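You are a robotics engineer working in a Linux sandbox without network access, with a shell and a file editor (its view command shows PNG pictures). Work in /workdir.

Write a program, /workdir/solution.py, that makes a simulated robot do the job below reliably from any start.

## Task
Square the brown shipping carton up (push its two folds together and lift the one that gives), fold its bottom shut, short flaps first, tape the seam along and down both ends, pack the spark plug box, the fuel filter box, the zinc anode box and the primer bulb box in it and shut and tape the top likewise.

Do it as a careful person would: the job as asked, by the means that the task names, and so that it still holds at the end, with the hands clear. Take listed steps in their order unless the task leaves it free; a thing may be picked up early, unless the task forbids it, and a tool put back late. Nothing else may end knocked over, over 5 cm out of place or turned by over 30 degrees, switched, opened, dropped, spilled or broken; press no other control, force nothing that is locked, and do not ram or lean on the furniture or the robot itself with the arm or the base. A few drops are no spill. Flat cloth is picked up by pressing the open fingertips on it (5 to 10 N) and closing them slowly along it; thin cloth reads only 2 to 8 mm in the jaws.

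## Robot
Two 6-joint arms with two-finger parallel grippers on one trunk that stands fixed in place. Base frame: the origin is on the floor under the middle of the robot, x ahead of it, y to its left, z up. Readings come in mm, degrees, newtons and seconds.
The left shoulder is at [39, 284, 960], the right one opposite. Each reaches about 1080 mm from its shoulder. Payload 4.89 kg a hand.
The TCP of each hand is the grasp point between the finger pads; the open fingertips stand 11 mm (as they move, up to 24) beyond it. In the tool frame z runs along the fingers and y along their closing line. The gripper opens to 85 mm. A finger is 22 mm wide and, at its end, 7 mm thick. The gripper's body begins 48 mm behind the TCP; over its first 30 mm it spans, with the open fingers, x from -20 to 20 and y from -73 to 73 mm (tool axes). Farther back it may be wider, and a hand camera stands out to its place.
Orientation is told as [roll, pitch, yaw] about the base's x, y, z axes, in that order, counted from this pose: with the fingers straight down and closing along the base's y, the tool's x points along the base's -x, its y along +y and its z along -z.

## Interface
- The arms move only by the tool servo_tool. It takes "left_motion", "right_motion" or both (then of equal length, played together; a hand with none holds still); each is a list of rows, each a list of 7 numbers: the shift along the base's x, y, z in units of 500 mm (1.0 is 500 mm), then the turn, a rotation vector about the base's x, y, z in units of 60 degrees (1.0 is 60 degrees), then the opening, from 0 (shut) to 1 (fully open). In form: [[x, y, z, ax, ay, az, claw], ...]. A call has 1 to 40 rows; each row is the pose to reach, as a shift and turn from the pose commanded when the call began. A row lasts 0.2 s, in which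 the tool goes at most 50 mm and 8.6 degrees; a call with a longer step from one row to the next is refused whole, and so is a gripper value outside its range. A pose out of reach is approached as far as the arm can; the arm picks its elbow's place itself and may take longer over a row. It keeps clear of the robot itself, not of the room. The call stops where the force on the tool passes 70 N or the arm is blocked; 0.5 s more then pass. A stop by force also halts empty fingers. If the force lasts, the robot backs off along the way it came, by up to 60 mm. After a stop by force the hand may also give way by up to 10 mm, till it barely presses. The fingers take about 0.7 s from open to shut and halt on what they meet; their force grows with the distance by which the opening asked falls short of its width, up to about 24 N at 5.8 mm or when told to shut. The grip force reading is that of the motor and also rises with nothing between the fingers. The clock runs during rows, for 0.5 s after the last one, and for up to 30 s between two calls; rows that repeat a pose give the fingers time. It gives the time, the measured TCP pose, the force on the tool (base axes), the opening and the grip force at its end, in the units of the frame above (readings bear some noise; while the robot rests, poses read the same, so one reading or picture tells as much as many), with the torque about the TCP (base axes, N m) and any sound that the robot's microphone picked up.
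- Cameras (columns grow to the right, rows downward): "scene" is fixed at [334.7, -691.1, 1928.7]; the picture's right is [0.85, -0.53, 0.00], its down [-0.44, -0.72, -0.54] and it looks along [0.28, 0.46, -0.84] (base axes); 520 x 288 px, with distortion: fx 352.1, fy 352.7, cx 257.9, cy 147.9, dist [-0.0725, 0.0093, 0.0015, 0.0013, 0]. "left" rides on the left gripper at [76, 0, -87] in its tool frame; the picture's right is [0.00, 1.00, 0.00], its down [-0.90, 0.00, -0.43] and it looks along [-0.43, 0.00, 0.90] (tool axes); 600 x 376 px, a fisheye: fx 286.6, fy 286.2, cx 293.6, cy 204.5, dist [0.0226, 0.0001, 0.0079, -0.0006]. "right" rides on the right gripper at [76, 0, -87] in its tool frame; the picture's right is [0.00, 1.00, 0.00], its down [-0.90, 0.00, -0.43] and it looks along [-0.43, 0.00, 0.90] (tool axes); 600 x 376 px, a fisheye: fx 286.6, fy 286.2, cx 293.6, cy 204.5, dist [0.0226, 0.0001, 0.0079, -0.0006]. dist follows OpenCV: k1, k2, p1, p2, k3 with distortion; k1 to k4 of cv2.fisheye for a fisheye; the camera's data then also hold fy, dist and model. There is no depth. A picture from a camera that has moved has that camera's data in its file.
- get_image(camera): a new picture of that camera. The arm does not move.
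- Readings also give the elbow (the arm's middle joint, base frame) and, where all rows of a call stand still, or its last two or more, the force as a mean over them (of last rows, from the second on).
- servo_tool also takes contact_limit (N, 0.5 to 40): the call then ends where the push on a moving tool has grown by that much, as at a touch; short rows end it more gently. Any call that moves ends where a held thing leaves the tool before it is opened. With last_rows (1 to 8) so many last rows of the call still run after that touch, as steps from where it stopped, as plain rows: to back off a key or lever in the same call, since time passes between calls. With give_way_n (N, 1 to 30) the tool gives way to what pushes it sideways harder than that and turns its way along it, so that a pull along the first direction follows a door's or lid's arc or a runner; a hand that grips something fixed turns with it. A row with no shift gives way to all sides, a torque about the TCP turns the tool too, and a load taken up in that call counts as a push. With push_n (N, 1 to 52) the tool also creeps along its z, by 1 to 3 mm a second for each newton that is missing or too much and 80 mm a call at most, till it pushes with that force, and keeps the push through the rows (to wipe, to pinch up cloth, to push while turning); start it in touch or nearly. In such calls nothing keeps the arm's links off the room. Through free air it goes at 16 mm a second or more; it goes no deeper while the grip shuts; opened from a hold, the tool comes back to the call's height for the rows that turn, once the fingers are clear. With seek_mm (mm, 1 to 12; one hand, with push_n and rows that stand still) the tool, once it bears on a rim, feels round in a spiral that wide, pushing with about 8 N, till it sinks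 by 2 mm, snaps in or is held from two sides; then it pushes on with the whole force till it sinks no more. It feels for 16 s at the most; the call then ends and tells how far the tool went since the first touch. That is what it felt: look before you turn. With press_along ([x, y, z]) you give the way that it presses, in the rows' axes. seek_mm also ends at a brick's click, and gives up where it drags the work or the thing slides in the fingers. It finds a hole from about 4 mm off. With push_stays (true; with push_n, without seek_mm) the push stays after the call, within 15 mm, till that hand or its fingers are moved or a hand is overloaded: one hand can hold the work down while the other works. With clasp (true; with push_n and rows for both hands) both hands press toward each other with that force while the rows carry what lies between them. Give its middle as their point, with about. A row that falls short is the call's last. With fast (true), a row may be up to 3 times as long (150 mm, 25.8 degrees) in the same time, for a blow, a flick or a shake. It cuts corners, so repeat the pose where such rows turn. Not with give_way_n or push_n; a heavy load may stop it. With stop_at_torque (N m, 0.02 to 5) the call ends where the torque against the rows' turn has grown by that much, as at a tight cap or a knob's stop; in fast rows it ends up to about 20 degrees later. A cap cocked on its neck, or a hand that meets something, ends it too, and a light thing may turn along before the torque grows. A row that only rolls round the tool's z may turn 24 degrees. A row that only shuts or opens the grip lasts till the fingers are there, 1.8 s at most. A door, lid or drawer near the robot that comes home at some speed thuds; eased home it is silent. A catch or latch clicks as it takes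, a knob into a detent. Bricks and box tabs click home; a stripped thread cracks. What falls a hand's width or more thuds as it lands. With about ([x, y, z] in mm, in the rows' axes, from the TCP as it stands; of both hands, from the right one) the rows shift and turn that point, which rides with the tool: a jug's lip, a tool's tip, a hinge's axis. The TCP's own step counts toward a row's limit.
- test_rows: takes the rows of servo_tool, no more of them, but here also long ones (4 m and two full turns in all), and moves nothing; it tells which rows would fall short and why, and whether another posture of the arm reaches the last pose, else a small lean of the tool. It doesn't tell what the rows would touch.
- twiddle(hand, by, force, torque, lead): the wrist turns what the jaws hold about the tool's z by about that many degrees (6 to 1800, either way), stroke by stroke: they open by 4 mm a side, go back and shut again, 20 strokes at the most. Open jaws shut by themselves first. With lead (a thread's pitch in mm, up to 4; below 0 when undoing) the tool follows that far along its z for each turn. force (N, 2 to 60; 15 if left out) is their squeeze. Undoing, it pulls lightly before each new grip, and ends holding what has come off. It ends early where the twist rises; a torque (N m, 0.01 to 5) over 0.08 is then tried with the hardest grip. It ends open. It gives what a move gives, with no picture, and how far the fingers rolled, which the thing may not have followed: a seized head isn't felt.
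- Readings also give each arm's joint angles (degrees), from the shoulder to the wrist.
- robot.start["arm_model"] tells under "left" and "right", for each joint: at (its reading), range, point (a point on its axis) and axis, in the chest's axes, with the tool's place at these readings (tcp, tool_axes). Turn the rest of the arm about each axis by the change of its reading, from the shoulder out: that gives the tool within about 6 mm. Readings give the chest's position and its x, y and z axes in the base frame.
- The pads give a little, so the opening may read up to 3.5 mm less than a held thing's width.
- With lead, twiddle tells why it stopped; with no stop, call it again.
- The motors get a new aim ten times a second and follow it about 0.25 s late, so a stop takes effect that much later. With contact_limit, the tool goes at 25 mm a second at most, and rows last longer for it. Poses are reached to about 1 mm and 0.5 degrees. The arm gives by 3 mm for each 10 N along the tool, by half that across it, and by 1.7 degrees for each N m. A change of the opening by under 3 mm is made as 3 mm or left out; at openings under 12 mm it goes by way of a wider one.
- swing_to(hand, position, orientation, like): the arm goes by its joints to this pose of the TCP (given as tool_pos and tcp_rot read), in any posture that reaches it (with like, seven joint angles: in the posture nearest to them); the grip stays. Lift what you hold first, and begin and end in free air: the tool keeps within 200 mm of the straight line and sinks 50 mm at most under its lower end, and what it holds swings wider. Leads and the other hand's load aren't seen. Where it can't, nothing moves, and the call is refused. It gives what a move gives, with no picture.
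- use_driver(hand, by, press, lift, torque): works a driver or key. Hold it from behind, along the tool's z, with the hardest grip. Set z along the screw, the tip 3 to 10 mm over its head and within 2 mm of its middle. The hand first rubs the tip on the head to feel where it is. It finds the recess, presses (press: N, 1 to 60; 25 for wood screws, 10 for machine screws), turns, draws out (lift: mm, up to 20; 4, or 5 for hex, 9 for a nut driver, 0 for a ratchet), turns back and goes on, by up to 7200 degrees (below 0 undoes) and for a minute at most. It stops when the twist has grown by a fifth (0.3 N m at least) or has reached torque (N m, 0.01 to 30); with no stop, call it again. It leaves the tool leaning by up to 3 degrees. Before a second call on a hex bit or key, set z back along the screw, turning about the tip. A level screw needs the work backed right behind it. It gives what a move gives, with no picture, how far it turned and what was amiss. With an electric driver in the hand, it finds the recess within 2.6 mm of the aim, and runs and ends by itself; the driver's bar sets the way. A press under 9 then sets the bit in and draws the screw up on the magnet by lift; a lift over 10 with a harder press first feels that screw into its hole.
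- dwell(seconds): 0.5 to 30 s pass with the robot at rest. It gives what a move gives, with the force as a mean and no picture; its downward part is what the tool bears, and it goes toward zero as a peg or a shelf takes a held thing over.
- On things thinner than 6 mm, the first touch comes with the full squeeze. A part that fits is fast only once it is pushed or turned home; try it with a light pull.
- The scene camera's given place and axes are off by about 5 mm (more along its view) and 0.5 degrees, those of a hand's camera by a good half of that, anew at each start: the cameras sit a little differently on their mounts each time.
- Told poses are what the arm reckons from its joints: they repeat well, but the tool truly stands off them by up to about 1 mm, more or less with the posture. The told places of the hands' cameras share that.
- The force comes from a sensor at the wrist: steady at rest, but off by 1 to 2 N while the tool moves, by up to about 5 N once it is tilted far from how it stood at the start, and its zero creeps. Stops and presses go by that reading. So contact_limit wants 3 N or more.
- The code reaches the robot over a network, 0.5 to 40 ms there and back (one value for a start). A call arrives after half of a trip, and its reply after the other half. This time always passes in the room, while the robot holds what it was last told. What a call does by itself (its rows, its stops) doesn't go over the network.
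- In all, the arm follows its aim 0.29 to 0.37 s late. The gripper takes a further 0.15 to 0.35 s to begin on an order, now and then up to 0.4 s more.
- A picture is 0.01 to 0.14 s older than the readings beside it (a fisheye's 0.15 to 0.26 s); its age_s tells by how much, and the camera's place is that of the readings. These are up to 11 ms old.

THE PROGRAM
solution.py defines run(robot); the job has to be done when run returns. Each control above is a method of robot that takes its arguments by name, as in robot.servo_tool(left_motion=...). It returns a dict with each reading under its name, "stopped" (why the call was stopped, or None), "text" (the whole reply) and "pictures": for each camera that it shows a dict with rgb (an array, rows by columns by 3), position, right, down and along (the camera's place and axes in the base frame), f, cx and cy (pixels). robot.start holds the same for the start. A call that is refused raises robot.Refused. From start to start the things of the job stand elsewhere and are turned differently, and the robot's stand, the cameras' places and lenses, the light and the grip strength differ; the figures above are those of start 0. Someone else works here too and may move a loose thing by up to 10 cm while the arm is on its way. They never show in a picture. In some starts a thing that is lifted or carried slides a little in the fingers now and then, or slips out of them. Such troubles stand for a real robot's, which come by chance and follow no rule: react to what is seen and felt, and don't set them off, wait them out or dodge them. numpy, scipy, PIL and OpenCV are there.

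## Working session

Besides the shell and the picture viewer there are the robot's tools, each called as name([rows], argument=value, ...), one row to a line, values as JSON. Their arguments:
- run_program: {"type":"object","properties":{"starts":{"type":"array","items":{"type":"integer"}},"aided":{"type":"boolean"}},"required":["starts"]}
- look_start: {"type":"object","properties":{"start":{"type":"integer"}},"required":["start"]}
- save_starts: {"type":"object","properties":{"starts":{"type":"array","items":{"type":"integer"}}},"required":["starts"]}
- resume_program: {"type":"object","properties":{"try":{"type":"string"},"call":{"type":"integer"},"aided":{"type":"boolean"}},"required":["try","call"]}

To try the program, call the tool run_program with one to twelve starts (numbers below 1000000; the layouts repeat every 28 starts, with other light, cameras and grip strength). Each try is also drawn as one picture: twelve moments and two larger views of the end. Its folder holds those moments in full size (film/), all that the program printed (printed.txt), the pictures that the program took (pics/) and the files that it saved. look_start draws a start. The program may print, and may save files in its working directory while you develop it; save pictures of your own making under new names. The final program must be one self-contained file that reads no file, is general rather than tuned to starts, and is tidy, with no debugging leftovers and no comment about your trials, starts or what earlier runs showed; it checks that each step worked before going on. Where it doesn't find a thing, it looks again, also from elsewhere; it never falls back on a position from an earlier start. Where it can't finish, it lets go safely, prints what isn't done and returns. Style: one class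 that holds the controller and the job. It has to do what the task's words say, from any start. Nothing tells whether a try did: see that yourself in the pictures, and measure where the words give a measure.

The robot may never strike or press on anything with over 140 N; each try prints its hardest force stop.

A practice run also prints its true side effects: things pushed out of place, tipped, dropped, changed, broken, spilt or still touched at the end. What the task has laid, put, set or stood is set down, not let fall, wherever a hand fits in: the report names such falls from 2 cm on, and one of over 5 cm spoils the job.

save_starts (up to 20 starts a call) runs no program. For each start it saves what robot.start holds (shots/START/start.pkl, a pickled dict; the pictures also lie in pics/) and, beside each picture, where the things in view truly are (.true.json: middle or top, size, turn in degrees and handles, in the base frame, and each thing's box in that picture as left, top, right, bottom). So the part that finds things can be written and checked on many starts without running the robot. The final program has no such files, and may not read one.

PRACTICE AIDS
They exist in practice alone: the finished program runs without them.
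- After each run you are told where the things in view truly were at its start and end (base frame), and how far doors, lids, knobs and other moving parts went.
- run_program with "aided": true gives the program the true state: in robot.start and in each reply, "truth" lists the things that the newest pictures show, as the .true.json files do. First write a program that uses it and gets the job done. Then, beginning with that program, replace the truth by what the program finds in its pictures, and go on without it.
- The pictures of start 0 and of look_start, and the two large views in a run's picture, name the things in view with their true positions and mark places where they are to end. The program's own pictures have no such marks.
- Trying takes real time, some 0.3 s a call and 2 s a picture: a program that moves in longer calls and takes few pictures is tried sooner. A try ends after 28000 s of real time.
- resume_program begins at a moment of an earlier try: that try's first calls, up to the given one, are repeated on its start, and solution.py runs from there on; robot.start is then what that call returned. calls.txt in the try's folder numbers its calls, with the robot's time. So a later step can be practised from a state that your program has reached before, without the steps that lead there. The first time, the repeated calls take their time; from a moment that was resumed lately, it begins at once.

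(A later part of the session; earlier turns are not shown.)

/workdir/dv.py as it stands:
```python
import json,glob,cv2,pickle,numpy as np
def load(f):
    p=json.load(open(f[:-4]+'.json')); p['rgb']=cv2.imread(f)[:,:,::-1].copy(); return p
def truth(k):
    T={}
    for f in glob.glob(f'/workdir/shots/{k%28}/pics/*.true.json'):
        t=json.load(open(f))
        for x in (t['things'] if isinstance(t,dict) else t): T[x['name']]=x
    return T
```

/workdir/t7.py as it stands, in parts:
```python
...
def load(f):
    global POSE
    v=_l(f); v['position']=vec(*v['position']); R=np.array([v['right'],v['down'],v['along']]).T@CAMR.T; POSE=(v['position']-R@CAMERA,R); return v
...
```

run_program(starts=[7114,7116,7118,7120,7123,7124,7125,7126,7128,7130,7132,7134])

```text
start 7114: the program ran to its end; ended at 866 s after 364 calls; force stops 0; side effects: none; picture: runs/083_start7114/film.png
truly, at the start (base frame, mm): brown shipping carton middle [740.0, -147.0, 742.0], turned -67.0 degrees; spark plug box middle [799.0, 163.0, 754.0], turned -113.0 degrees; brown shipping carton inside top [699.0, -165.0, 818.0], turned -67.0 degrees; fuel filter box middle [762.0, 292.0, 760.0], turned -69.0 degrees; zinc anode box middle [849.0, 45.0, 755.0], turned -157.0 degrees; primer bulb box middle [923.0, 169.0, 761.0], turned 35.0 degrees; brown shipping carton back bottom flap middle [718.0, -320.0, 751.0], turned to 0.0 degrees (shut 90.0, open 0.0); brown shipping carton back wall middle [799.0, -285.0, 751.0], turned to 178.0 degrees (shut 90.0, open 0.0); brown shipping carton front bottom flap middle [659.0, -182.0, 742.0], turned to 0.0 degrees (shut 90.0, open 0.0); brown shipping carton left bottom flap middle [648.0, -149.0, 748.0], turned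 to 0.0 degrees (shut 90.0, open 0.0); brown shipping carton left wall middle [726.0, -115.0, 748.0], turned to 2.0 degrees (shut 90.0, open 0.0); brown shipping carton back top flap middle [881.0, -250.0, 751.0], turned to 0.0 degrees (shut 90.0, open 0.0); brown shipping carton front top flap middle [822.0, -112.0, 742.0], turned to 0.0 degrees (shut 90.0, open 0.0); brown shipping carton left top flap middle [804.0, -81.0, 748.0], turned to 0.0 degrees (shut 90.0, open 0.0); red tape gun middle [841.0, -593.0, 769.0], turned 6.0 degrees; carton leaflet middle [1073.0, -277.0, 873.0], turned -96.0 degrees
truly, at the end (base frame, mm): brown shipping carton middle [778.0, -60.0, 792.0], turned -45.0 degrees; brown shipping carton back top flap middle [698.0, -143.0, 843.0], turned to 90.0 degrees (shut 90.0, open 0.0); brown shipping carton right top flap middle [776.0, -168.0, 839.0], turned to 89.8 degrees (shut 90.0, open 0.0)
truly, parts that move: brown shipping carton back bottom flap turns from 90 (shut) to 0 (open) degrees: 0 at the start, -0.3 to 90.3 on the way, 90 at the end; brown shipping carton back wall turns from 90 (shut) to 0 (open) degrees: 178 at the start, 45 to 178 on the way, 91 at the end; brown shipping carton front bottom flap turns from 90 (shut) to 0 (open) degrees: 0 at the start, 0 to 90.1 on the way, 90 at the end; brown shipping carton left bottom flap turns from 90 (shut) to 0 (open) degrees: 0 at the start, 0 to 93.4 on the way, 89.7 at the end; brown shipping carton left wall turns from 90 (shut) to 0 (open) degrees: 2 at the start, 2 to 135 on the way, 89 at the end; brown shipping carton back top flap turns from 90 (shut) to 0 (open) degrees: 0 at the start, -2.4 to 90.3 on the way, 90 at the end; brown shipping carton front top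 flap turns from 90 (shut) to 0 (open) degrees: 0 at the start, 0 to 90.3 on the way, 90.1 at the end; brown shipping carton left top flap turns from 90 (shut) to 0 (open) degrees: 0 at the start, 0 to 92.7 on the way, 89.8 at the end
The carton is packed and taped.

start 7116: the program ran to its end; ended at 972 s after 403 calls; force stops 0; side effects: none; picture: runs/083_start7116/film.png
truly, at the start (base frame, mm): spark plug box middle [681.0, 80.0, 754.0], turned -11.0 degrees; brown shipping carton inside top [856.0, -269.0, 818.0], turned -129.0 degrees; fuel filter box middle [839.0, 106.0, 760.0], turned -75.0 degrees; zinc anode box middle [753.0, -25.0, 755.0], turned 159.0 degrees; primer bulb box middle [925.0, -24.0, 761.0], turned 5.0 degrees; brown shipping carton right bottom flap middle [708.0, -387.0, 744.0], turned to -0.0 degrees (shut 90.0, open 0.0); brown shipping carton back bottom flap middle [727.0, -358.0, 751.0], turned to 0.0 degrees (shut 90.0, open 0.0); brown shipping carton right wall middle [774.0, -441.0, 744.0], turned to 2.0 degrees (shut 90.0, open 0.0); brown shipping carton back wall middle [796.0, -413.0, 751.0], turned to 178.0 degrees (shut 90.0, open 0.0); brown shipping carton right top flap middle [840.0, -494.0, 744.0], turned to -0.0 degrees (shut 90.0, open 0.0); brown shipping carton back top flap middle [865.0, -469.0, 751.0], turned to 0.0 degrees (shut 90.0, open 0.0); brown shipping carton front bottom flap middle [821.0, -241.0, 742.0], turned to 0.0 degrees (shut 90.0, open 0.0); brown shipping carton left bottom flap middle [846.0, -216.0, 748.0], turned to 0.0 degrees (shut 90.0, open 0.0); red tape gun middle [837.0, -650.0, 769.0], turned 9.0 degrees
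truly, at the end (base frame, mm): brown shipping carton middle [778.0, -59.0, 792.0], turned -46.0 degrees; brown shipping carton back top flap middle [697.0, -142.0, 843.0], turned to 89.7 degrees (shut 90.0, open 0.0); brown shipping carton right top flap middle [775.0, -167.0, 839.0], turned to 89.7 degrees (shut 90.0, open 0.0)
truly, parts that move: brown shipping carton right bottom flap turns from 90 (shut) to 0 (open) degrees: -0 at the start, -0 to 94.1 on the way, 89.7 at the end; brown shipping carton back bottom flap turns from 90 (shut) to 0 (open) degrees: 0 at the start, -0.4 to 90.3 on the way, 90 at the end; brown shipping carton right wall turns from 90 (shut) to 0 (open) degrees: 2 at the start, 2 to 135 on the way, 88.9 at the end; brown shipping carton back wall turns from 90 (shut) to 0 (open) degrees: 178 at the start, 45 to 178 on the way, 91.1 at the end; brown shipping carton right top flap turns from 90 (shut) to 0 (open) degrees: -0 at the start, -0.1 to 92.6 on the way, 89.7 at the end; brown shipping carton back top flap turns from 90 (shut) to 0 (open) degrees: 0 at the start, -1.9 to 90.1 on the way, 89.7 at the end; brown shipping carton front bottom flap turns from 90 (shut) to 0 (open) degrees: 0 at the start, -0.1 to 90.1 on the way, 90 at the end; brown shipping carton left bottom flap turns from 90 (shut) to 0 (open) degrees: 0 at the start, 0 to 93.9 on the way, 89.7 at the end
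Trouble while trying to make room for the carton: there is nothing firm under the fingers
The carton is packed and taped.

start 7118: the program ran to its end; ended at 937 s after 395 calls; force stops 0; side effects: none; picture: runs/083_start7118/film.png
truly, at the start (base frame, mm): brown shipping carton middle [828.0, -211.0, 742.0], turned -93.0 degrees; spark plug box middle [729.0, -10.0, 754.0], turned 92.0 degrees; brown shipping carton inside top [784.0, -209.0, 818.0], turned -93.0 degrees; fuel filter box middle [957.0, 154.0, 760.0], turned -145.0 degrees; zinc anode box middle [850.0, 15.0, 755.0], turned -95.0 degrees; primer bulb box middle [984.0, -2.0, 761.0], turned -79.0 degrees; brown shipping carton back bottom flap middle [732.0, -357.0, 751.0], turned to 0.0 degrees (shut 90.0, open 0.0); brown shipping carton back wall middle [821.0, -361.0, 751.0], turned to 178.0 degrees (shut 90.0, open 0.0); brown shipping carton front bottom flap middle [740.0, -207.0, 742.0], turned to 0.0 degrees (shut 90.0, open 0.0); brown shipping carton left bottom flap middle [745.0, -172.0, 748.0], turned to 0.0 degrees (shut 90.0, open 0.0)
truly, at the end (base frame, mm): brown shipping carton middle [812.0, -59.0, 792.0], turned -46.0 degrees; brown shipping carton back top flap middle [732.0, -141.0, 843.0], turned to 89.8 degrees (shut 90.0, open 0.0)
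truly, parts that move: brown shipping carton back bottom flap turns from 90 (shut) to 0 (open) degrees: 0 at the start, -0.4 to 90.3 on the way, 90 at the end; brown shipping carton back wall turns from 90 (shut) to 0 (open) degrees: 178 at the start, 45 to 178 on the way, 91.5 at the end; brown shipping carton front bottom flap turns from 90 (shut) to 0 (open) degrees: 0 at the start, -0.1 to 90.3 on the way, 90 at the end; brown shipping carton left bottom flap turns from 90 (shut) to 0 (open) degrees: 0 at the start, 0 to 92.7 on the way, 89.7 at the end; brown shipping carton left wall turns from 90 (shut) to 0 (open) degrees: 2 at the start, 2 to 135 on the way, 88.5 at the end; brown shipping carton left top flap turns from 90 (shut) to 0 (open) degrees: 0 at the start, 0 to 90 on the way, 89.7 at the end; brown shipping carton front top flap turns from 90 (shut) to 0 (open) degrees: 0 at the start, 0 to 90.3 on the way, 90 at the end; brown shipping carton back top flap turns from 90 (shut) to 0 (open) degrees: 0 at the start, -0.9 to 90.2 on the way, 89.8 at the end
The carton is packed and taped.

start 7120: the program ran to its end; ended at 915 s after 394 calls; force stops 0; side effects: none; picture: runs/083_start7120/film.png
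truly, at the start (base frame, mm): brown shipping carton middle [771.0, -197.0, 742.0], turned -76.0 degrees; spark plug box middle [647.0, -6.0, 754.0], turned 112.0 degrees; brown shipping carton inside top [728.0, -208.0, 818.0], turned -76.0 degrees; fuel filter box middle [660.0, 210.0, 760.0], turned 116.0 degrees; zinc anode box middle [790.0, -9.0, 755.0], turned 70.0 degrees; primer bulb box middle [923.0, 48.0, 761.0], turned 93.0 degrees; brown shipping carton back bottom flap middle [721.0, -364.0, 751.0], turned to 0.0 degrees (shut 90.0, open 0.0); brown shipping carton back wall middle [807.0, -342.0, 751.0], turned to 178.0 degrees (shut 90.0, open 0.0); brown shipping carton front bottom flap middle [685.0, -219.0, 742.0], turned to 0.0 degrees (shut 90.0, open 0.0); brown shipping carton left bottom flap middle [680.0, -184.0, 748.0], turned to 0.0 degrees (shut 90.0, open 0.0); brown shipping carton left wall middle [762.0, -163.0, 748.0], turned to 2.0 degrees (shut 90.0, open 0.0); brown shipping carton back top flap middle [894.0, -321.0, 751.0], turned to 0.0 degrees (shut 90.0, open 0.0); red tape gun middle [810.0, -563.0, 769.0], turned 22.0 degrees; brown shipping carton front top flap middle [857.0, -175.0, 742.0], turned to 0.0 degrees (shut 90.0, open 0.0); brown shipping carton left top flap middle [845.0, -142.0, 748.0], turned to 0.0 degrees (shut 90.0, open 0.0)
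truly, at the end (base frame, mm): brown shipping carton middle [779.0, -62.0, 792.0], turned -46.0 degrees; brown shipping carton back top flap middle [698.0, -144.0, 843.0], turned to 89.8 degrees (shut 90.0, open 0.0); brown shipping carton right top flap middle [775.0, -170.0, 839.0], turned to 89.7 degrees (shut 90.0, open 0.0)
truly, parts that move: brown shipping carton back bottom flap turns from 90 (shut) to 0 (open) degrees: 0 at the start, 0 to 90.3 on the way, 90 at the end; brown shipping carton back wall turns from 90 (shut) to 0 (open) degrees: 178 at the start, 45 to 178 on the way, 91.1 at the end; brown shipping carton front bottom flap turns from 90 (shut) to 0 (open) degrees: 0 at the start, 0 to 90.3 on the way, 90 at the end; brown shipping carton left bottom flap turns from 90 (shut) to 0 (open) degrees: 0 at the start, 0 to 93.3 on the way, 89.7 at the end; brown shipping carton left wall turns from 90 (shut) to 0 (open) degrees: 2 at the start, 2 to 135 on the way, 88.9 at the end; brown shipping carton back top flap turns from 90 (shut) to 0 (open) degrees: 0 at the start, -2.3 to 90 on the way, 89.8 at the end; brown shipping carton front top flap turns from 90 (shut) to 0 (open) degrees: 0 at the start, 0 to 90.3 on the way, 90 at the end; brown shipping carton left top flap turns from 90 (shut) to 0 (open) degrees: 0 at the start, 0 to 92.3 on the way, 89.7 at the end
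Trouble while trying to shut and tape the top: stopped in row 17 (right hand): the held thing left the tool; the commanded pose is now the measured one
The carton is packed and taped.

start 7123: the program ran to its end; ended at 809 s after 346 calls; force stops 0; side effects: none; picture: runs/083_start7123/film.png
truly, at the start (base frame, mm): spark plug box middle [794.0, 121.0, 754.0], turned 87.0 degrees; brown shipping carton inside top [780.0, -45.0, 818.0], turned -90.0 degrees; fuel filter box middle [978.0, 171.0, 760.0], turned -100.0 degrees; zinc anode box middle [868.0, 328.0, 755.0], turned -104.0 degrees; primer bulb box middle [730.0, 368.0, 761.0], turned -177.0 degrees; brown shipping carton back bottom flap middle [736.0, -195.0, 751.0], turned to 0.0 degrees (shut 90.0, open 0.0); brown shipping carton back wall middle [825.0, -195.0, 751.0], turned to 178.0 degrees (shut 90.0, open 0.0); brown shipping carton front bottom flap middle [736.0, -45.0, 742.0], turned to 0.0 degrees (shut 90.0, open 0.0); brown shipping carton left bottom flap middle [740.0, -10.0, 748.0], turned to 0.0 degrees (shut 90.0, open 0.0); brown shipping carton back top flap middle [914.0, -195.0, 751.0], turned to 0.0 degrees (shut 90.0, open 0.0); red tape gun middle [844.0, -456.0, 769.0], turned 10.0 degrees; brown shipping carton left wall middle [825.0, -10.0, 748.0], turned to 2.0 degrees (shut 90.0, open 0.0); brown shipping carton front top flap middle [914.0, -45.0, 742.0], turned to 0.0 degrees (shut 90.0, open 0.0)
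truly, at the end (base frame, mm): brown shipping carton middle [778.0, -61.0, 792.0], turned -45.0 degrees; brown shipping carton back top flap middle [697.0, -144.0, 843.0], turned to 90.0 degrees (shut 90.0, open 0.0); brown shipping carton right top flap middle [776.0, -168.0, 839.0], turned to 89.8 degrees (shut 90.0, open 0.0)
truly, parts that move: brown shipping carton back bottom flap turns from 90 (shut) to 0 (open) degrees: 0 at the start, -0.3 to 90.3 on the way, 90 at the end; brown shipping carton back wall turns from 90 (shut) to 0 (open) degrees: 178 at the start, 45 to 178 on the way, 90.6 at the end; brown shipping carton front bottom flap turns from 90 (shut) to 0 (open) degrees: 0 at the start, 0 to 90.2 on the way, 90 at the end; brown shipping carton left bottom flap turns from 90 (shut) to 0 (open) degrees: 0 at the start, 0 to 93.1 on the way, 89.7 at the end; brown shipping carton back top flap turns from 90 (shut) to 0 (open) degrees: 0 at the start, -1 to 90.3 on the way, 90 at the end; brown shipping carton left wall turns from 90 (shut) to 0 (open) degrees: 2 at the start, 2 to 135 on the way, 89.4 at the end; brown shipping carton front top flap turns from 90 (shut) to 0 (open) degrees: 0 at the start, -0.2 to 90.3 on the way, 90.1 at the end; brown shipping carton left top flap turns from 90 (shut) to 0 (open) degrees: 0 at the start, 0 to 92 on the way, 89.8 at the end
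The carton is packed and taped.

start 7124: the program ran to its end; ended at 951 s after 412 calls; force stops 0; side effects: none; picture: runs/083_start7124/film.png
truly, at the start (base frame, mm): brown shipping carton middle [851.0, -170.0, 742.0], turned -85.0 degrees; spark plug box middle [721.0, 14.0, 754.0], turned 172.0 degrees; brown shipping carton inside top [807.0, -175.0, 818.0], turned -85.0 degrees; fuel filter box middle [833.0, 143.0, 760.0], turned -58.0 degrees; zinc anode box middle [829.0, 1.0, 755.0], turned -101.0 degrees; primer bulb box middle [995.0, 79.0, 761.0], turned 158.0 degrees; brown shipping carton back bottom flap middle [777.0, -328.0, 751.0], turned to 0.0 degrees (shut 90.0, open 0.0); brown shipping carton front bottom flap middle [763.0, -179.0, 742.0], turned to 0.0 degrees (shut 90.0, open 0.0); brown shipping carton back wall middle [866.0, -320.0, 751.0], turned to 178.0 degrees (shut 90.0, open 0.0); brown shipping carton left bottom flap middle [764.0, -143.0, 748.0], turned to 0.0 degrees (shut 90.0, open 0.0); brown shipping carton left wall middle [848.0, -135.0, 748.0], turned to 2.0 degrees (shut 90.0, open 0.0); red tape gun middle [851.0, -554.0, 769.0], turned 21.0 degrees; brown shipping carton back top flap middle [954.0, -311.0, 751.0], turned to 0.0 degrees (shut 90.0, open 0.0)
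truly, at the end (base frame, mm): brown shipping carton middle [779.0, -61.0, 792.0], turned -46.0 degrees; brown shipping carton back top flap middle [699.0, -143.0, 843.0], turned to 90.0 degrees (shut 90.0, open 0.0); brown shipping carton right top flap middle [776.0, -169.0, 839.0], turned to 89.8 degrees (shut 90.0, open 0.0)
truly, parts that move: brown shipping carton back bottom flap turns from 90 (shut) to 0 (open) degrees: 0 at the start, -0.2 to 90.3 on the way, 90 at the end; brown shipping carton front bottom flap turns from 90 (shut) to 0 (open) degrees: 0 at the start, -0.1 to 90.3 on the way, 90 at the end; brown shipping carton back wall turns from 90 (shut) to 0 (open) degrees: 178 at the start, 45 to 178 on the way, 91.2 at the end; brown shipping carton left bottom flap turns from 90 (shut) to 0 (open) degrees: 0 at the start, 0 to 93.4 on the way, 89.7 at the end; brown shipping carton left wall turns from 90 (shut) to 0 (open) degrees: 2 at the start, 2 to 135 on the way, 88.8 at the end; brown shipping carton back top flap turns from 90 (shut) to 0 (open) degrees: 0 at the start, -1.4 to 90.3 on the way, 90 at the end; brown shipping carton left top flap turns from 90 (shut) to 0 (open) degrees: 0 at the start, 0 to 92 on the way, 89.8 at the end; brown shipping carton front top flap turns from 90 (shut) to 0 (open) degrees: 0 at the start, -0.1 to 90.3 on the way, 90.1 at the end
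Trouble while trying to make room for the carton: stopped in row 6 (left hand): the held thing left the tool; the commanded pose is now the measured one
Trouble while trying to pack the fuel filter box: stopped in row 4 (left hand): the held thing left the tool; the commanded pose is now the measured one
The carton is packed and taped.

start 7125: the program ran to its end; ended at 894 s after 385 calls; force stops 0; side effects: none; picture: runs/083_start7125/film.png
truly, at the start (base frame, mm): brown shipping carton middle [734.0, -246.0, 742.0], turned -65.0 degrees; spark plug box middle [702.0, -21.0, 754.0], turned -59.0 degrees; brown shipping carton inside top [694.0, -265.0, 818.0], turned -65.0 degrees; fuel filter box middle [831.0, 96.0, 760.0], turned -53.0 degrees; zinc anode box middle [950.0, 33.0, 755.0], turned 73.0 degrees; primer bulb box middle [654.0, 147.0, 761.0], turned 57.0 degrees; brown shipping carton back bottom flap middle [717.0, -420.0, 751.0], turned to 0.0 degrees (shut 90.0, open 0.0); brown shipping carton front bottom flap middle [654.0, -284.0, 742.0], turned to 0.0 degrees (shut 90.0, open 0.0); brown shipping carton left bottom flap middle [643.0, -250.0, 748.0], turned to 0.0 degrees (shut 90.0, open 0.0); brown shipping carton back wall middle [798.0, -382.0, 751.0], turned to 178.0 degrees (shut 90.0, open 0.0); brown shipping carton left wall middle [720.0, -214.0, 748.0], turned to 2.0 degrees (shut 90.0, open 0.0); brown shipping carton back top flap middle [878.0, -345.0, 751.0], turned to 0.0 degrees (shut 90.0, open 0.0); brown shipping carton left top flap middle [797.0, -179.0, 748.0], turned to 0.0 degrees (shut 90.0, open 0.0)
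truly, at the end (base frame, mm): brown shipping carton middle [777.0, -57.0, 792.0], turned -45.0 degrees; brown shipping carton back top flap middle [696.0, -140.0, 843.0], turned to 89.8 degrees (shut 90.0, open 0.0); brown shipping carton right top flap middle [775.0, -164.0, 839.0], turned to 89.7 degrees (shut 90.0, open 0.0)
truly, parts that move: brown shipping carton back bottom flap turns from 90 (shut) to 0 (open) degrees: 0 at the start, 0 to 90.3 on the way, 90 at the end; brown shipping carton front bottom flap turns from 90 (shut) to 0 (open) degrees: 0 at the start, 0 to 90.3 on the way, 90 at the end; brown shipping carton left bottom flap turns from 90 (shut) to 0 (open) degrees: 0 at the start, 0 to 93.4 on the way, 89.7 at the end; brown shipping carton back wall turns from 90 (shut) to 0 (open) degrees: 178 at the start, 45 to 178 on the way, 90.4 at the end; brown shipping carton left wall turns from 90 (shut) to 0 (open) degrees: 2 at the start, 2 to 135 on the way, 89.6 at the end; brown shipping carton back top flap turns from 90 (shut) to 0 (open) degrees: 0 at the start, -2 to 90.1 on the way, 89.8 at the end; brown shipping carton left top flap turns from 90 (shut) to 0 (open) degrees: 0 at the start, 0 to 90 on the way, 89.7 at the end; brown shipping carton front top flap turns from 90 (shut) to 0 (open) degrees: 0 at the start, -0.1 to 90.3 on the way, 90 at the end
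The carton is packed and taped.

start 7126: the program ran to its end; ended at 927 s after 400 calls; force stops 0; side effects: none; picture: runs/083_start7126/film.png
truly, at the start (base frame, mm): brown shipping carton middle [747.0, -220.0, 742.0], turned -80.0 degrees; spark plug box middle [707.0, -7.0, 754.0], turned 90.0 degrees; brown shipping carton inside top [703.0, -228.0, 818.0], turned -80.0 degrees; fuel filter box middle [879.0, 154.0, 760.0], turned 121.0 degrees; zinc anode box middle [739.0, 198.0, 755.0], turned -43.0 degrees; primer bulb box middle [869.0, 12.0, 761.0], turned 12.0 degrees; brown shipping carton back bottom flap middle [686.0, -383.0, 751.0], turned to 0.0 degrees (shut 90.0, open 0.0); brown shipping carton back wall middle [774.0, -367.0, 751.0], turned to 178.0 degrees (shut 90.0, open 0.0); brown shipping carton front bottom flap middle [660.0, -236.0, 742.0], turned to 0.0 degrees (shut 90.0, open 0.0); brown shipping carton back top flap middle [861.0, -352.0, 751.0], turned to 0.0 degrees (shut 90.0, open 0.0); brown shipping carton left bottom flap middle [657.0, -200.0, 748.0], turned to 0.0 degrees (shut 90.0, open 0.0); brown shipping carton left wall middle [741.0, -185.0, 748.0], turned to 2.0 degrees (shut 90.0, open 0.0); brown shipping carton front top flap middle [835.0, -204.0, 742.0], turned to 0.0 degrees (shut 90.0, open 0.0); brown shipping carton left top flap middle [824.0, -170.0, 748.0], turned to 0.0 degrees (shut 90.0, open 0.0); red tape gun middle [862.0, -639.0, 769.0], turned 12.0 degrees
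truly, at the end (base frame, mm): brown shipping carton middle [779.0, -61.0, 792.0], turned -46.0 degrees; brown shipping carton back top flap middle [697.0, -143.0, 843.0], turned to 89.9 degrees (shut 90.0, open 0.0); brown shipping carton right top flap middle [776.0, -169.0, 839.0], turned to 89.7 degrees (shut 90.0, open 0.0)
truly, parts that move: brown shipping carton back bottom flap turns from 90 (shut) to 0 (open) degrees: 0 at the start, -0.3 to 90.3 on the way, 90 at the end; brown shipping carton back wall turns from 90 (shut) to 0 (open) degrees: 178 at the start, 45 to 178 on the way, 90.8 at the end; brown shipping carton front bottom flap turns from 90 (shut) to 0 (open) degrees: 0 at the start, 0 to 90.3 on the way, 90 at the end; brown shipping carton back top flap turns from 90 (shut) to 0 (open) degrees: 0 at the start, -1 to 90.1 on the way, 89.9 at the end; brown shipping carton left bottom flap turns from 90 (shut) to 0 (open) degrees: 0 at the start, 0 to 93.3 on the way, 89.7 at the end; brown shipping carton left wall turns from 90 (shut) to 0 (open) degrees: 2 at the start, 2 to 135 on the way, 89.2 at the end; brown shipping carton front top flap turns from 90 (shut) to 0 (open) degrees: 0 at the start, -0.2 to 90.3 on the way, 90 at the end; brown shipping carton left top flap turns from 90 (shut) to 0 (open) degrees: 0 at the start, 0 to 91.1 on the way, 89.7 at the end
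Trouble while trying to shut and tape the top: stopped in row 9 (right hand): the held thing left the tool; the commanded pose is now the measured one
The carton is packed and taped.

start 7128: the program ran to its end; ended at 902 s after 368 calls; force stops 0; side effects: none; picture: runs/083_start7128/film.png
truly, at the start (base frame, mm): brown shipping carton middle [810.0, -209.0, 742.0], turned -65.0 degrees; spark plug box middle [850.0, 27.0, 754.0], turned -81.0 degrees; brown shipping carton inside top [770.0, -228.0, 818.0], turned -65.0 degrees; fuel filter box middle [938.0, 126.0, 760.0], turned 119.0 degrees; zinc anode box middle [718.0, 159.0, 755.0], turned 52.0 degrees; primer bulb box middle [684.0, -8.0, 761.0], turned 56.0 degrees; brown shipping carton left bottom flap middle [718.0, -214.0, 748.0], turned to 0.0 degrees (shut 90.0, open 0.0); brown shipping carton front bottom flap middle [730.0, -247.0, 742.0], turned to 0.0 degrees (shut 90.0, open 0.0); brown shipping carton left wall middle [795.0, -177.0, 748.0], turned to 2.0 degrees (shut 90.0, open 0.0); brown shipping carton back bottom flap middle [794.0, -383.0, 751.0], turned to 0.0 degrees (shut 90.0, open 0.0)
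truly, at the end (base frame, mm): brown shipping carton middle [779.0, -62.0, 792.0], turned -45.0 degrees; brown shipping carton back top flap middle [698.0, -144.0, 843.0], turned to 90.0 degrees (shut 90.0, open 0.0); brown shipping carton right top flap middle [777.0, -169.0, 839.0], turned to 89.8 degrees (shut 90.0, open 0.0)
truly, parts that move: brown shipping carton left bottom flap turns from 90 (shut) to 0 (open) degrees: 0 at the start, 0 to 93.3 on the way, 89.7 at the end; brown shipping carton front bottom flap turns from 90 (shut) to 0 (open) degrees: 0 at the start, 0 to 90.3 on the way, 90 at the end; brown shipping carton left wall turns from 90 (shut) to 0 (open) degrees: 2 at the start, 2 to 135 on the way, 89.6 at the end; brown shipping carton back bottom flap turns from 90 (shut) to 0 (open) degrees: 0 at the start, 0 to 90.3 on the way, 90 at the end; brown shipping carton left top flap turns from 90 (shut) to 0 (open) degrees: 0 at the start, 0 to 92 on the way, 89.8 at the end; brown shipping carton front top flap turns from 90 (shut) to 0 (open) degrees: 0 at the start, -0.1 to 90.3 on the way, 90.1 at the end; brown shipping carton back wall turns from 90 (shut) to 0 (open) degrees: 178 at the start, 45 to 178 on the way, 90.4 at the end; brown shipping carton back top flap turns from 90 (shut) to 0 (open) degrees: 0 at the start, -2.3 to 90.3 on the way, 90 at the end
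The carton is packed and taped.

start 7130: the program ran to its end; ended at 848 s after 360 calls; force stops 0; side effects: none; picture: runs/083_start7130/film.png
truly, at the start (base frame, mm): spark plug box middle [713.0, -44.0, 754.0], turned -87.0 degrees; brown shipping carton inside top [802.0, -191.0, 818.0], turned -85.0 degrees; fuel filter box middle [826.0, 312.0, 760.0], turned 26.0 degrees; zinc anode box middle [817.0, 152.0, 755.0], turned 30.0 degrees; primer bulb box middle [869.0, 35.0, 761.0], turned -142.0 degrees; brown shipping carton back bottom flap middle [771.0, -345.0, 751.0], turned to 0.0 degrees (shut 90.0, open 0.0); brown shipping carton right bottom flap middle [778.0, -379.0, 744.0], turned to -0.0 degrees (shut 90.0, open 0.0); brown shipping carton back wall middle [860.0, -337.0, 751.0], turned to 178.0 degrees (shut 90.0, open 0.0); brown shipping carton front bottom flap middle [758.0, -195.0, 742.0], turned to 0.0 degrees (shut 90.0, open 0.0); brown shipping carton left bottom flap middle [759.0, -160.0, 748.0], turned to 0.0 degrees (shut 90.0, open 0.0); brown shipping carton left wall middle [844.0, -153.0, 748.0], turned to 2.0 degrees (shut 90.0, open 0.0); brown shipping carton back top flap middle [948.0, -329.0, 751.0], turned to 0.0 degrees (shut 90.0, open 0.0)
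truly, at the end (base frame, mm): brown shipping carton middle [811.0, -59.0, 792.0], turned -46.0 degrees; brown shipping carton back top flap middle [729.0, -141.0, 843.0], turned to 89.8 degrees (shut 90.0, open 0.0)
truly, parts that move: brown shipping carton back bottom flap turns from 90 (shut) to 0 (open) degrees: 0 at the start, -0.3 to 90.3 on the way, 90 at the end; brown shipping carton right bottom flap turns from 90 (shut) to 0 (open) degrees: -0 at the start, -0 to 94.2 on the way, 89.7 at the end; brown shipping carton back wall turns from 90 (shut) to 0 (open) degrees: 178 at the start, 45 to 178 on the way, 90.6 at the end; brown shipping carton front bottom flap turns from 90 (shut) to 0 (open) degrees: 0 at the start, -0.1 to 90.1 on the way, 90 at the end; brown shipping carton left bottom flap turns from 90 (shut) to 0 (open) degrees: 0 at the start, 0 to 94 on the way, 89.7 at the end; brown shipping carton left wall turns from 90 (shut) to 0 (open) degrees: 2 at the start, 2 to 135 on the way, 89.4 at the end; brown shipping carton back top flap turns from 90 (shut) to 0 (open) degrees: 0 at the start, -2 to 90.1 on the way, 89.8 at the end; brown shipping carton left top flap turns from 90 (shut) to 0 (open) degrees: 0 at the start, 0 to 92.1 on the way, 89.7 at the end
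The carton is packed and taped.

start 7132: the program ran to its end; ended at 919 s after 389 calls; force stops 0; side effects: none; picture: runs/083_start7132/film.png
truly, at the start (base frame, mm): spark plug box middle [653.0, 298.0, 754.0], turned 78.0 degrees; brown shipping carton inside top [730.0, -45.0, 818.0], turned -90.0 degrees; fuel filter box middle [782.0, 233.0, 760.0], turned -82.0 degrees; zinc anode box middle [946.0, 152.0, 755.0], turned -36.0 degrees; primer bulb box middle [643.0, 135.0, 761.0], turned 31.0 degrees; brown shipping carton back bottom flap middle [686.0, -195.0, 751.0], turned to 0.0 degrees (shut 90.0, open 0.0); brown shipping carton front bottom flap middle [686.0, -45.0, 742.0], turned to 0.0 degrees (shut 90.0, open 0.0); brown shipping carton left bottom flap middle [690.0, -10.0, 748.0], turned to 0.0 degrees (shut 90.0, open 0.0); brown shipping carton back wall middle [775.0, -195.0, 751.0], turned to 178.0 degrees (shut 90.0, open 0.0); brown shipping carton left wall middle [775.0, -10.0, 748.0], turned to 2.0 degrees (shut 90.0, open 0.0)
truly, at the end (base frame, mm): brown shipping carton middle [779.0, -61.0, 792.0], turned -45.0 degrees; brown shipping carton back top flap middle [697.0, -143.0, 843.0], turned to 89.7 degrees (shut 90.0, open 0.0); brown shipping carton right top flap middle [777.0, -168.0, 839.0], turned to 89.7 degrees (shut 90.0, open 0.0)
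truly, parts that move: brown shipping carton back bottom flap turns from 90 (shut) to 0 (open) degrees: 0 at the start, 0 to 90.3 on the way, 90 at the end; brown shipping carton front bottom flap turns from 90 (shut) to 0 (open) degrees: 0 at the start, 0 to 90.3 on the way, 90 at the end; brown shipping carton left bottom flap turns from 90 (shut) to 0 (open) degrees: 0 at the start, 0 to 93.8 on the way, 89.7 at the end; brown shipping carton back wall turns from 90 (shut) to 0 (open) degrees: 178 at the start, 45 to 178 on the way, 90.3 at the end; brown shipping carton left wall turns from 90 (shut) to 0 (open) degrees: 2 at the start, 2 to 135 on the way, 89.7 at the end; brown shipping carton left top flap turns from 90 (shut) to 0 (open) degrees: 0 at the start, 0 to 92.7 on the way, 89.7 at the end; brown shipping carton front top flap turns from 90 (shut) to 0 (open) degrees: 0 at the start, 0 to 90.3 on the way, 90 at the end; brown shipping carton back top flap turns from 90 (shut) to 0 (open) degrees: 0 at the start, -2 to 90 on the way, 89.7 at the end
The carton is packed and taped.

start 7134: the program ran to its end; ended at 954 s after 399 calls; force stops 0; side effects: none; picture: runs/083_start7134/film.png
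truly, at the start (base frame, mm): spark plug box middle [802.0, 308.0, 754.0], turned 88.0 degrees; brown shipping carton inside top [761.0, -91.0, 818.0], turned -95.0 degrees; fuel filter box middle [708.0, 361.0, 760.0], turned -26.0 degrees; zinc anode box middle [765.0, 120.0, 755.0], turned -111.0 degrees; primer bulb box middle [974.0, 269.0, 761.0], turned -61.0 degrees; brown shipping carton front bottom flap middle [717.0, -87.0, 742.0], turned to 0.0 degrees (shut 90.0, open 0.0); brown shipping carton back bottom flap middle [705.0, -236.0, 751.0], turned to 0.0 degrees (shut 90.0, open 0.0); brown shipping carton left bottom flap middle [724.0, -52.0, 748.0], turned to 0.0 degrees (shut 90.0, open 0.0); brown shipping carton left wall middle [808.0, -59.0, 748.0], turned to 2.0 degrees (shut 90.0, open 0.0); brown shipping carton back wall middle [793.0, -244.0, 751.0], turned to 178.0 degrees (shut 90.0, open 0.0); brown shipping carton left top flap middle [893.0, -66.0, 748.0], turned to 0.0 degrees (shut 90.0, open 0.0); brown shipping carton front top flap middle [894.0, -101.0, 742.0], turned to 0.0 degrees (shut 90.0, open 0.0); brown shipping carton back top flap middle [882.0, -251.0, 751.0], turned to 0.0 degrees (shut 90.0, open 0.0)
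truly, at the end (base frame, mm): brown shipping carton middle [777.0, -59.0, 792.0], turned -45.0 degrees; brown shipping carton back top flap middle [697.0, -142.0, 843.0], turned to 90.0 degrees (shut 90.0, open 0.0); brown shipping carton right top flap middle [776.0, -166.0, 839.0], turned to 89.8 degrees (shut 90.0, open 0.0)
truly, parts that move: brown shipping carton front bottom flap turns from 90 (shut) to 0 (open) degrees: 0 at the start, 0 to 90.3 on the way, 90 at the end; brown shipping carton back bottom flap turns from 90 (shut) to 0 (open) degrees: 0 at the start, 0 to 90.3 on the way, 90 at the end; brown shipping carton left bottom flap turns from 90 (shut) to 0 (open) degrees: 0 at the start, 0 to 93.3 on the way, 89.7 at the end; brown shipping carton left wall turns from 90 (shut) to 0 (open) degrees: 2 at the start, 2 to 135 on the way, 89.4 at the end; brown shipping carton back wall turns from 90 (shut) to 0 (open) degrees: 178 at the start, 45 to 178 on the way, 90.6 at the end; brown shipping carton left top flap turns from 90 (shut) to 0 (open) degrees: 0 at the start, 0 to 91.6 on the way, 89.8 at the end; brown shipping carton front top flap turns from 90 (shut) to 0 (open) degrees: 0 at the start, 0 to 90.3 on the way, 90.1 at the end; brown shipping carton back top flap turns from 90 (shut) to 0 (open) degrees: 0 at the start, -1.8 to 90.3 on the way, 90 at the end
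Trouble while trying to shut and tape the top: stopped in row 40 (right hand): the held thing left the tool; the commanded pose is now the measured one
The carton is packed and taped.
```

```bash
cd /workdir && cp solution.py final_083.py && cp -r src src_083 && python3 chk.py 083; python3 leaf.py 083 2>/dev/null | tail -12; ls runs/083_start7116/pics | grep png | head -24 | tr '\n' ' '; sed -n 1,75p runs/083_start7116/calls.txt | awk '{printf "%s:%s%s ", $1,$2,($4=="get_image"?"*":"")}'; echo; sed -n 52,91p src/d_job.py
```

```text
2 083_start7114 [1078. -276.  -95.] 0.98 moved [-2. -1. -0.] 0.98
4 083_start7116 [1240. -271.  -98.] 0.96 moved [ 2. -4.  0.] 0.98
6 083_start7118 [1256. -266.  -91.] 0.99 moved [-1. -0.  1.] 0.99
8 083_start7120 [1239. -198.  -88.] 0.99 moved [ 0. -2.  0.] 0.89
11 083_start7123 [1211. -121.  -91.] 0.99 moved [-2. -1.  0.] 0.99
12 083_start7124 [1242. -211.  -96.] 0.99 moved [-4. -2. -0.] 0.99
13 083_start7125 [1150. -208.  -82.] 0.97 moved [-1. -2.  0.] 0.98
14 083_start7126 [1256. -346. -102.] 0.99 moved [12.  1.  2.] 0.97
16 083_start7128 [1183. -261.  -82.] 0.99 moved [1. 0. 0.] 0.99
18 083_start7130 [1147. -155.  -77.] 0.97 moved [-0. -3.  0.] 0.99
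20 083_start7132 [1160. -120.  -90.] 0.99 moved [-1.  0.  0.] 0.99
22 083_start7134 [1155. -156.  -82.] 0.98 moved [ 2. -1. -0.] 0.98
000_left.png 000_right.png 000_scene.png 002_left.png 003_right.png 006_left.png 008_left.png 022_left.png 024_left.png 038_left.png 040_left.png 055_left.png 080_left.png 091_left.png 094_left.png 106_left.png 110_right.png 125_right.png 144_right.png 153_right.png 163_right.png 193_right.png 195_right.png 209_left.png 1:2.4 2:2.4* 3:2.6* 4:5.1 5:5.1* 6:8.6 7:8.6* 8:9.9 9:13.0 10:14.8 11:16.7 12:18.9 13:25.1 14:26.9 15:28.0 16:31.0 17:31.0* 18:34.5 19:34.5* 20:35.9 21:39.0 22:41.0 23:42.9 24:45.9 25:52.1 26:53.8 27:55.0 28:58.1 29:58.1* 30:62.7 31:62.8* 32:64.1 33:67.5 34:69.4 35:71.4 36:74.5 37:80.7 38:82.5 39:83.6 40:86.7 41:86.8* 42:92.5 43:95.5 44:96.6 45:97.7 46:98.9 47:100.0 48:101.1 49:102.3 50:103.4 51:104.5 52:105.7 53:106.8 54:108.2 55:110.1 56:111.6 57:113.4 58:115.3 59:120.5 60:123.0 61:123.0* 62:128.8 63:131.8 64:132.9 65:134.1 66:135.2 67:139.8 68:140.9 69:146.0 70:146.1* 71:153.2 72:153.2* 73:154.6 74:157.9 75:159.9 
    def find_boxes(self):
        for name in BOXES:
            if name not in self.packed:
                self.boxes[name] = self.search("left", name, lambda v, n=name: self.find_box(v, n),
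                                               vec(780, 130))

    def clear_table(self):
        """Moves the boxes that are in the carton's way, or that couldn't be taken later."""
        self.travel(right=self.parked("right"))
        for _ in range(14):
            self.find_boxes()
            misplaced = [name for name, (place, size) in self.boxes.items()
                         if self.in_the_way(footprint(place, vec(*size))) or not self.grasp(name)]
            if not misplaced:
                return
            name = min(misplaced, key=lambda n: self.distance("left", self.boxes[n][0][0])
                       + (0 if self.grasp(n) else 500))
            if self.pick_box(name):
                self.put_box(name)
        raise RuntimeError("the boxes stay in the way")

    def drag(self, start, goal, contacts, force):
        """Presses shut fingers on a thing, at spots given in its own axes, and slides it."""
        ways = {}
        for hand, contact in contacts.items():
            tips = [outside(between(start, goal, share), (contact, np.eye(3)))[0]
                    for share in np.linspace(0, 1, 7)]
            axes = self.reaching(hand, max(tips, key=lambda tip, h=hand: self.distance(h, tip)))
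            ways[hand] = [by_tip(tip + 7 * np.hypot(*axes[:2, 2]) * UP, axes, 0) for tip in tips]
        self.travel(**{hand: shifted(way[0], 60 * UP) for hand, way in ways.items()})
        free = {hand: self.force(hand) for hand in ways}
        if self.move(limit=4, **{hand: shifted(way[0], 4 * UP) for hand, way in ways.items()}):
            raise RuntimeError("something is under the fingers")
        self.press(force, free)
        self.move(step=10, **{hand: [shifted(pose, self.aim[hand][0] - way[0][0]) for pose in way]
                              for hand, way in ways.items()})
        self.move(**{hand: shifted(self.aim[hand], 60 * UP) for hand in ways})

    # Boxes
```

View /workdir/o.png

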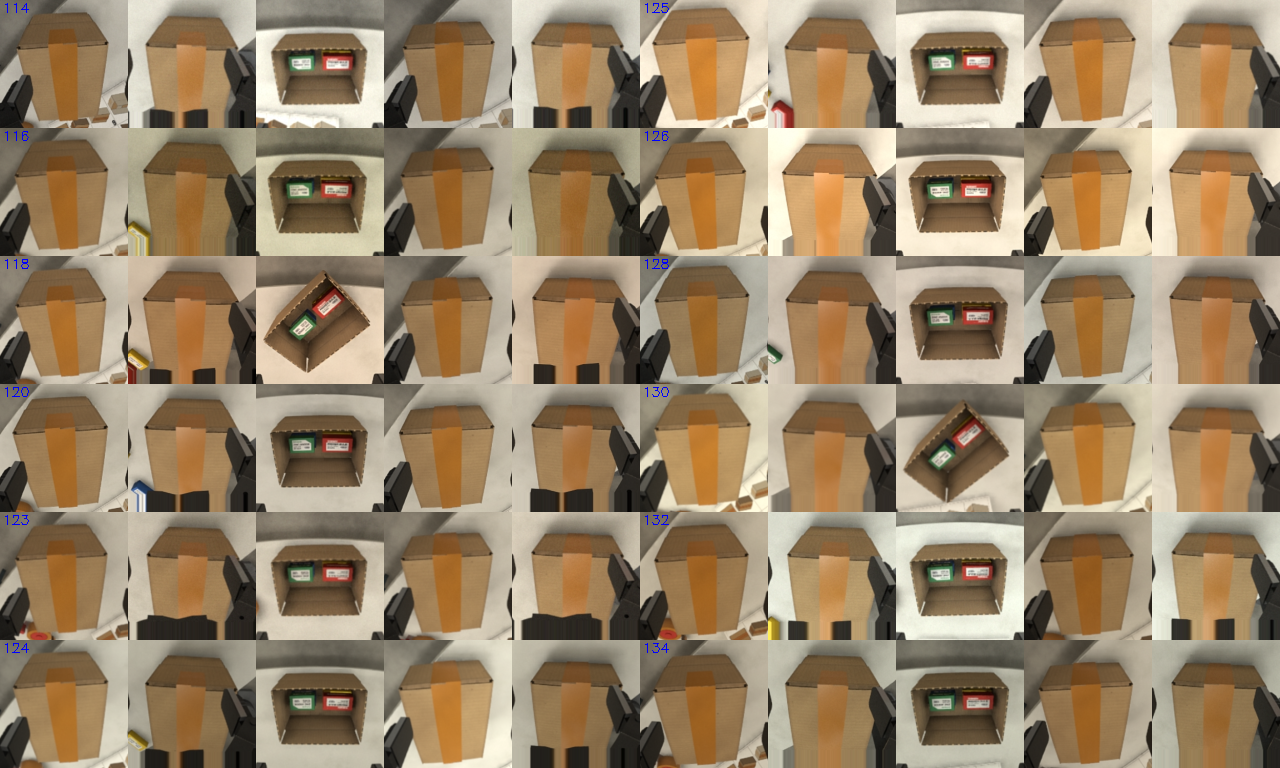

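```bash
cd /workdir && cat > /tmp/v.py <<'E'
import cv2,numpy as np,glob,json
a=cv2.imread('runs/083_start7116/pics/055_left.png'); b=cv2.imread('runs/083_start7116/pics/080_left.png')
for f in ('055','080'): print(json.load(open(f'runs/083_start7116/pics/{f}_left.json'))['position'])
fs=sorted(glob.glob('runs/083_start7126/film/*.png')); c=cv2.imread(fs[0]); d=cv2.imread(fs[-1]); print(c.shape)
r=lambda x: cv2.resize(x,(600,int(600*x.shape[0]/x.shape[1])))
cv2.imwrite('o.png',np.vstack([np.hstack([a,b]),np.hstack([r(c),r(d)])]))
E
python3 /tmp/v.py; cat leaf.py | head -40
```

```text
[608.6, 130.4, 1259.4]
[608.9, 130.4, 1259.6]
(400, 640, 3)
"""offline leaflet pose in runs: python3 leaf.py RUN..."""
from off import *
from dv import load
import sys,os
from scipy.optimize import minimize
def face(k):
    u,t=np.meshgrid(np.arange(-204,205,k),np.arange(0.02,0.99,k/297))
    return np.stack([u,-94+t*142,t*265],-1)
def grey(v,sig):
    g=v['rgb'].astype(float); return cv2.GaussianBlur(np.log(g[...,2]+10),(0,0),sig), cv2.dilate((g.max(2)<0.3*np.percentile(g.max(2),70)).astype(np.uint8),np.ones((7,7))).astype(float)
def ld(f):
    v=load(f); v['position']=vec(*v['position']); return v
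def grab(v,g,p,F):
    W=vec(p[0],p[1],740)+F@turn(UP,p[2]).T; a=sample(v,g[0],W); a[sample(v,g[1],W)>0.1]=np.nan; return a
TEX={}
for k,sig in ((24,3),(8,1)):
    vs=[ld(f'runs/059_start422/pics/{n:03d}_right.png') for n in (3,39,55)]
    TEX[k]=np.nanmean([(lambda a:a-np.nanmedian(a))(grab(v,grey(v,sig),(1073,-277,-96),face(k))) for v in vs],0)
def ncc(a,b):
    m=np.isfinite(a)&np.isfinite(b)
    if m.mean()<0.25: return -1
    a=a[m]-a[m].mean(); b=b[m]-b[m].mean(); return a@b/np.sqrt(a@a*(b@b)+1e-9)*min(1,m.mean()/0.5)**0.5
def fit(v,p0=None):
    g=grey(v,3); F=face(24)
    c=[(x,y,a) for x in range(960,1300,25) for y in range(-520,200,25) for a in (-110,-95,-80)] if p0 is None else [p0+(dx,dy,0) for dx in range(-75,76,25) for dy in range(-75,76,25)]
    c=sorted(c,key=lambda p:-ncc(grab(v,g,p,F),TEX[24]))[:4]; best=[]
    g2=grey(v,1); F2=face(8)
    for p in c:
        p=vec(*p)
        for gg,FF,k,st in ((g,F,24,15),(g2,F2,8,5)):
            r=minimize(lambda p:-ncc(grab(v,gg,p,FF),TEX[k]),p,method='Nelder-Mead',options=dict(initial_simplex=[p,p+(st,0,0),p+(0,st,0),p+(0,0,st/3)],xatol=.5,fatol=1e-3)); p=r.x
        best.append((-r.fun,p))
    return max(best,key=lambda b:b[0])
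if __name__=='__main__':
  R={}
  for a in sys.argv[1:]:
    for d in sorted(glob.glob(f'runs/{a}*/')):
        fs=[f for f in sorted(glob.glob(d+'pics/*_right.png')) if '000_' not in f]
        vs=[v for v in map(ld,fs) if v['position'][2]>1250]
        if not vs: continue
```

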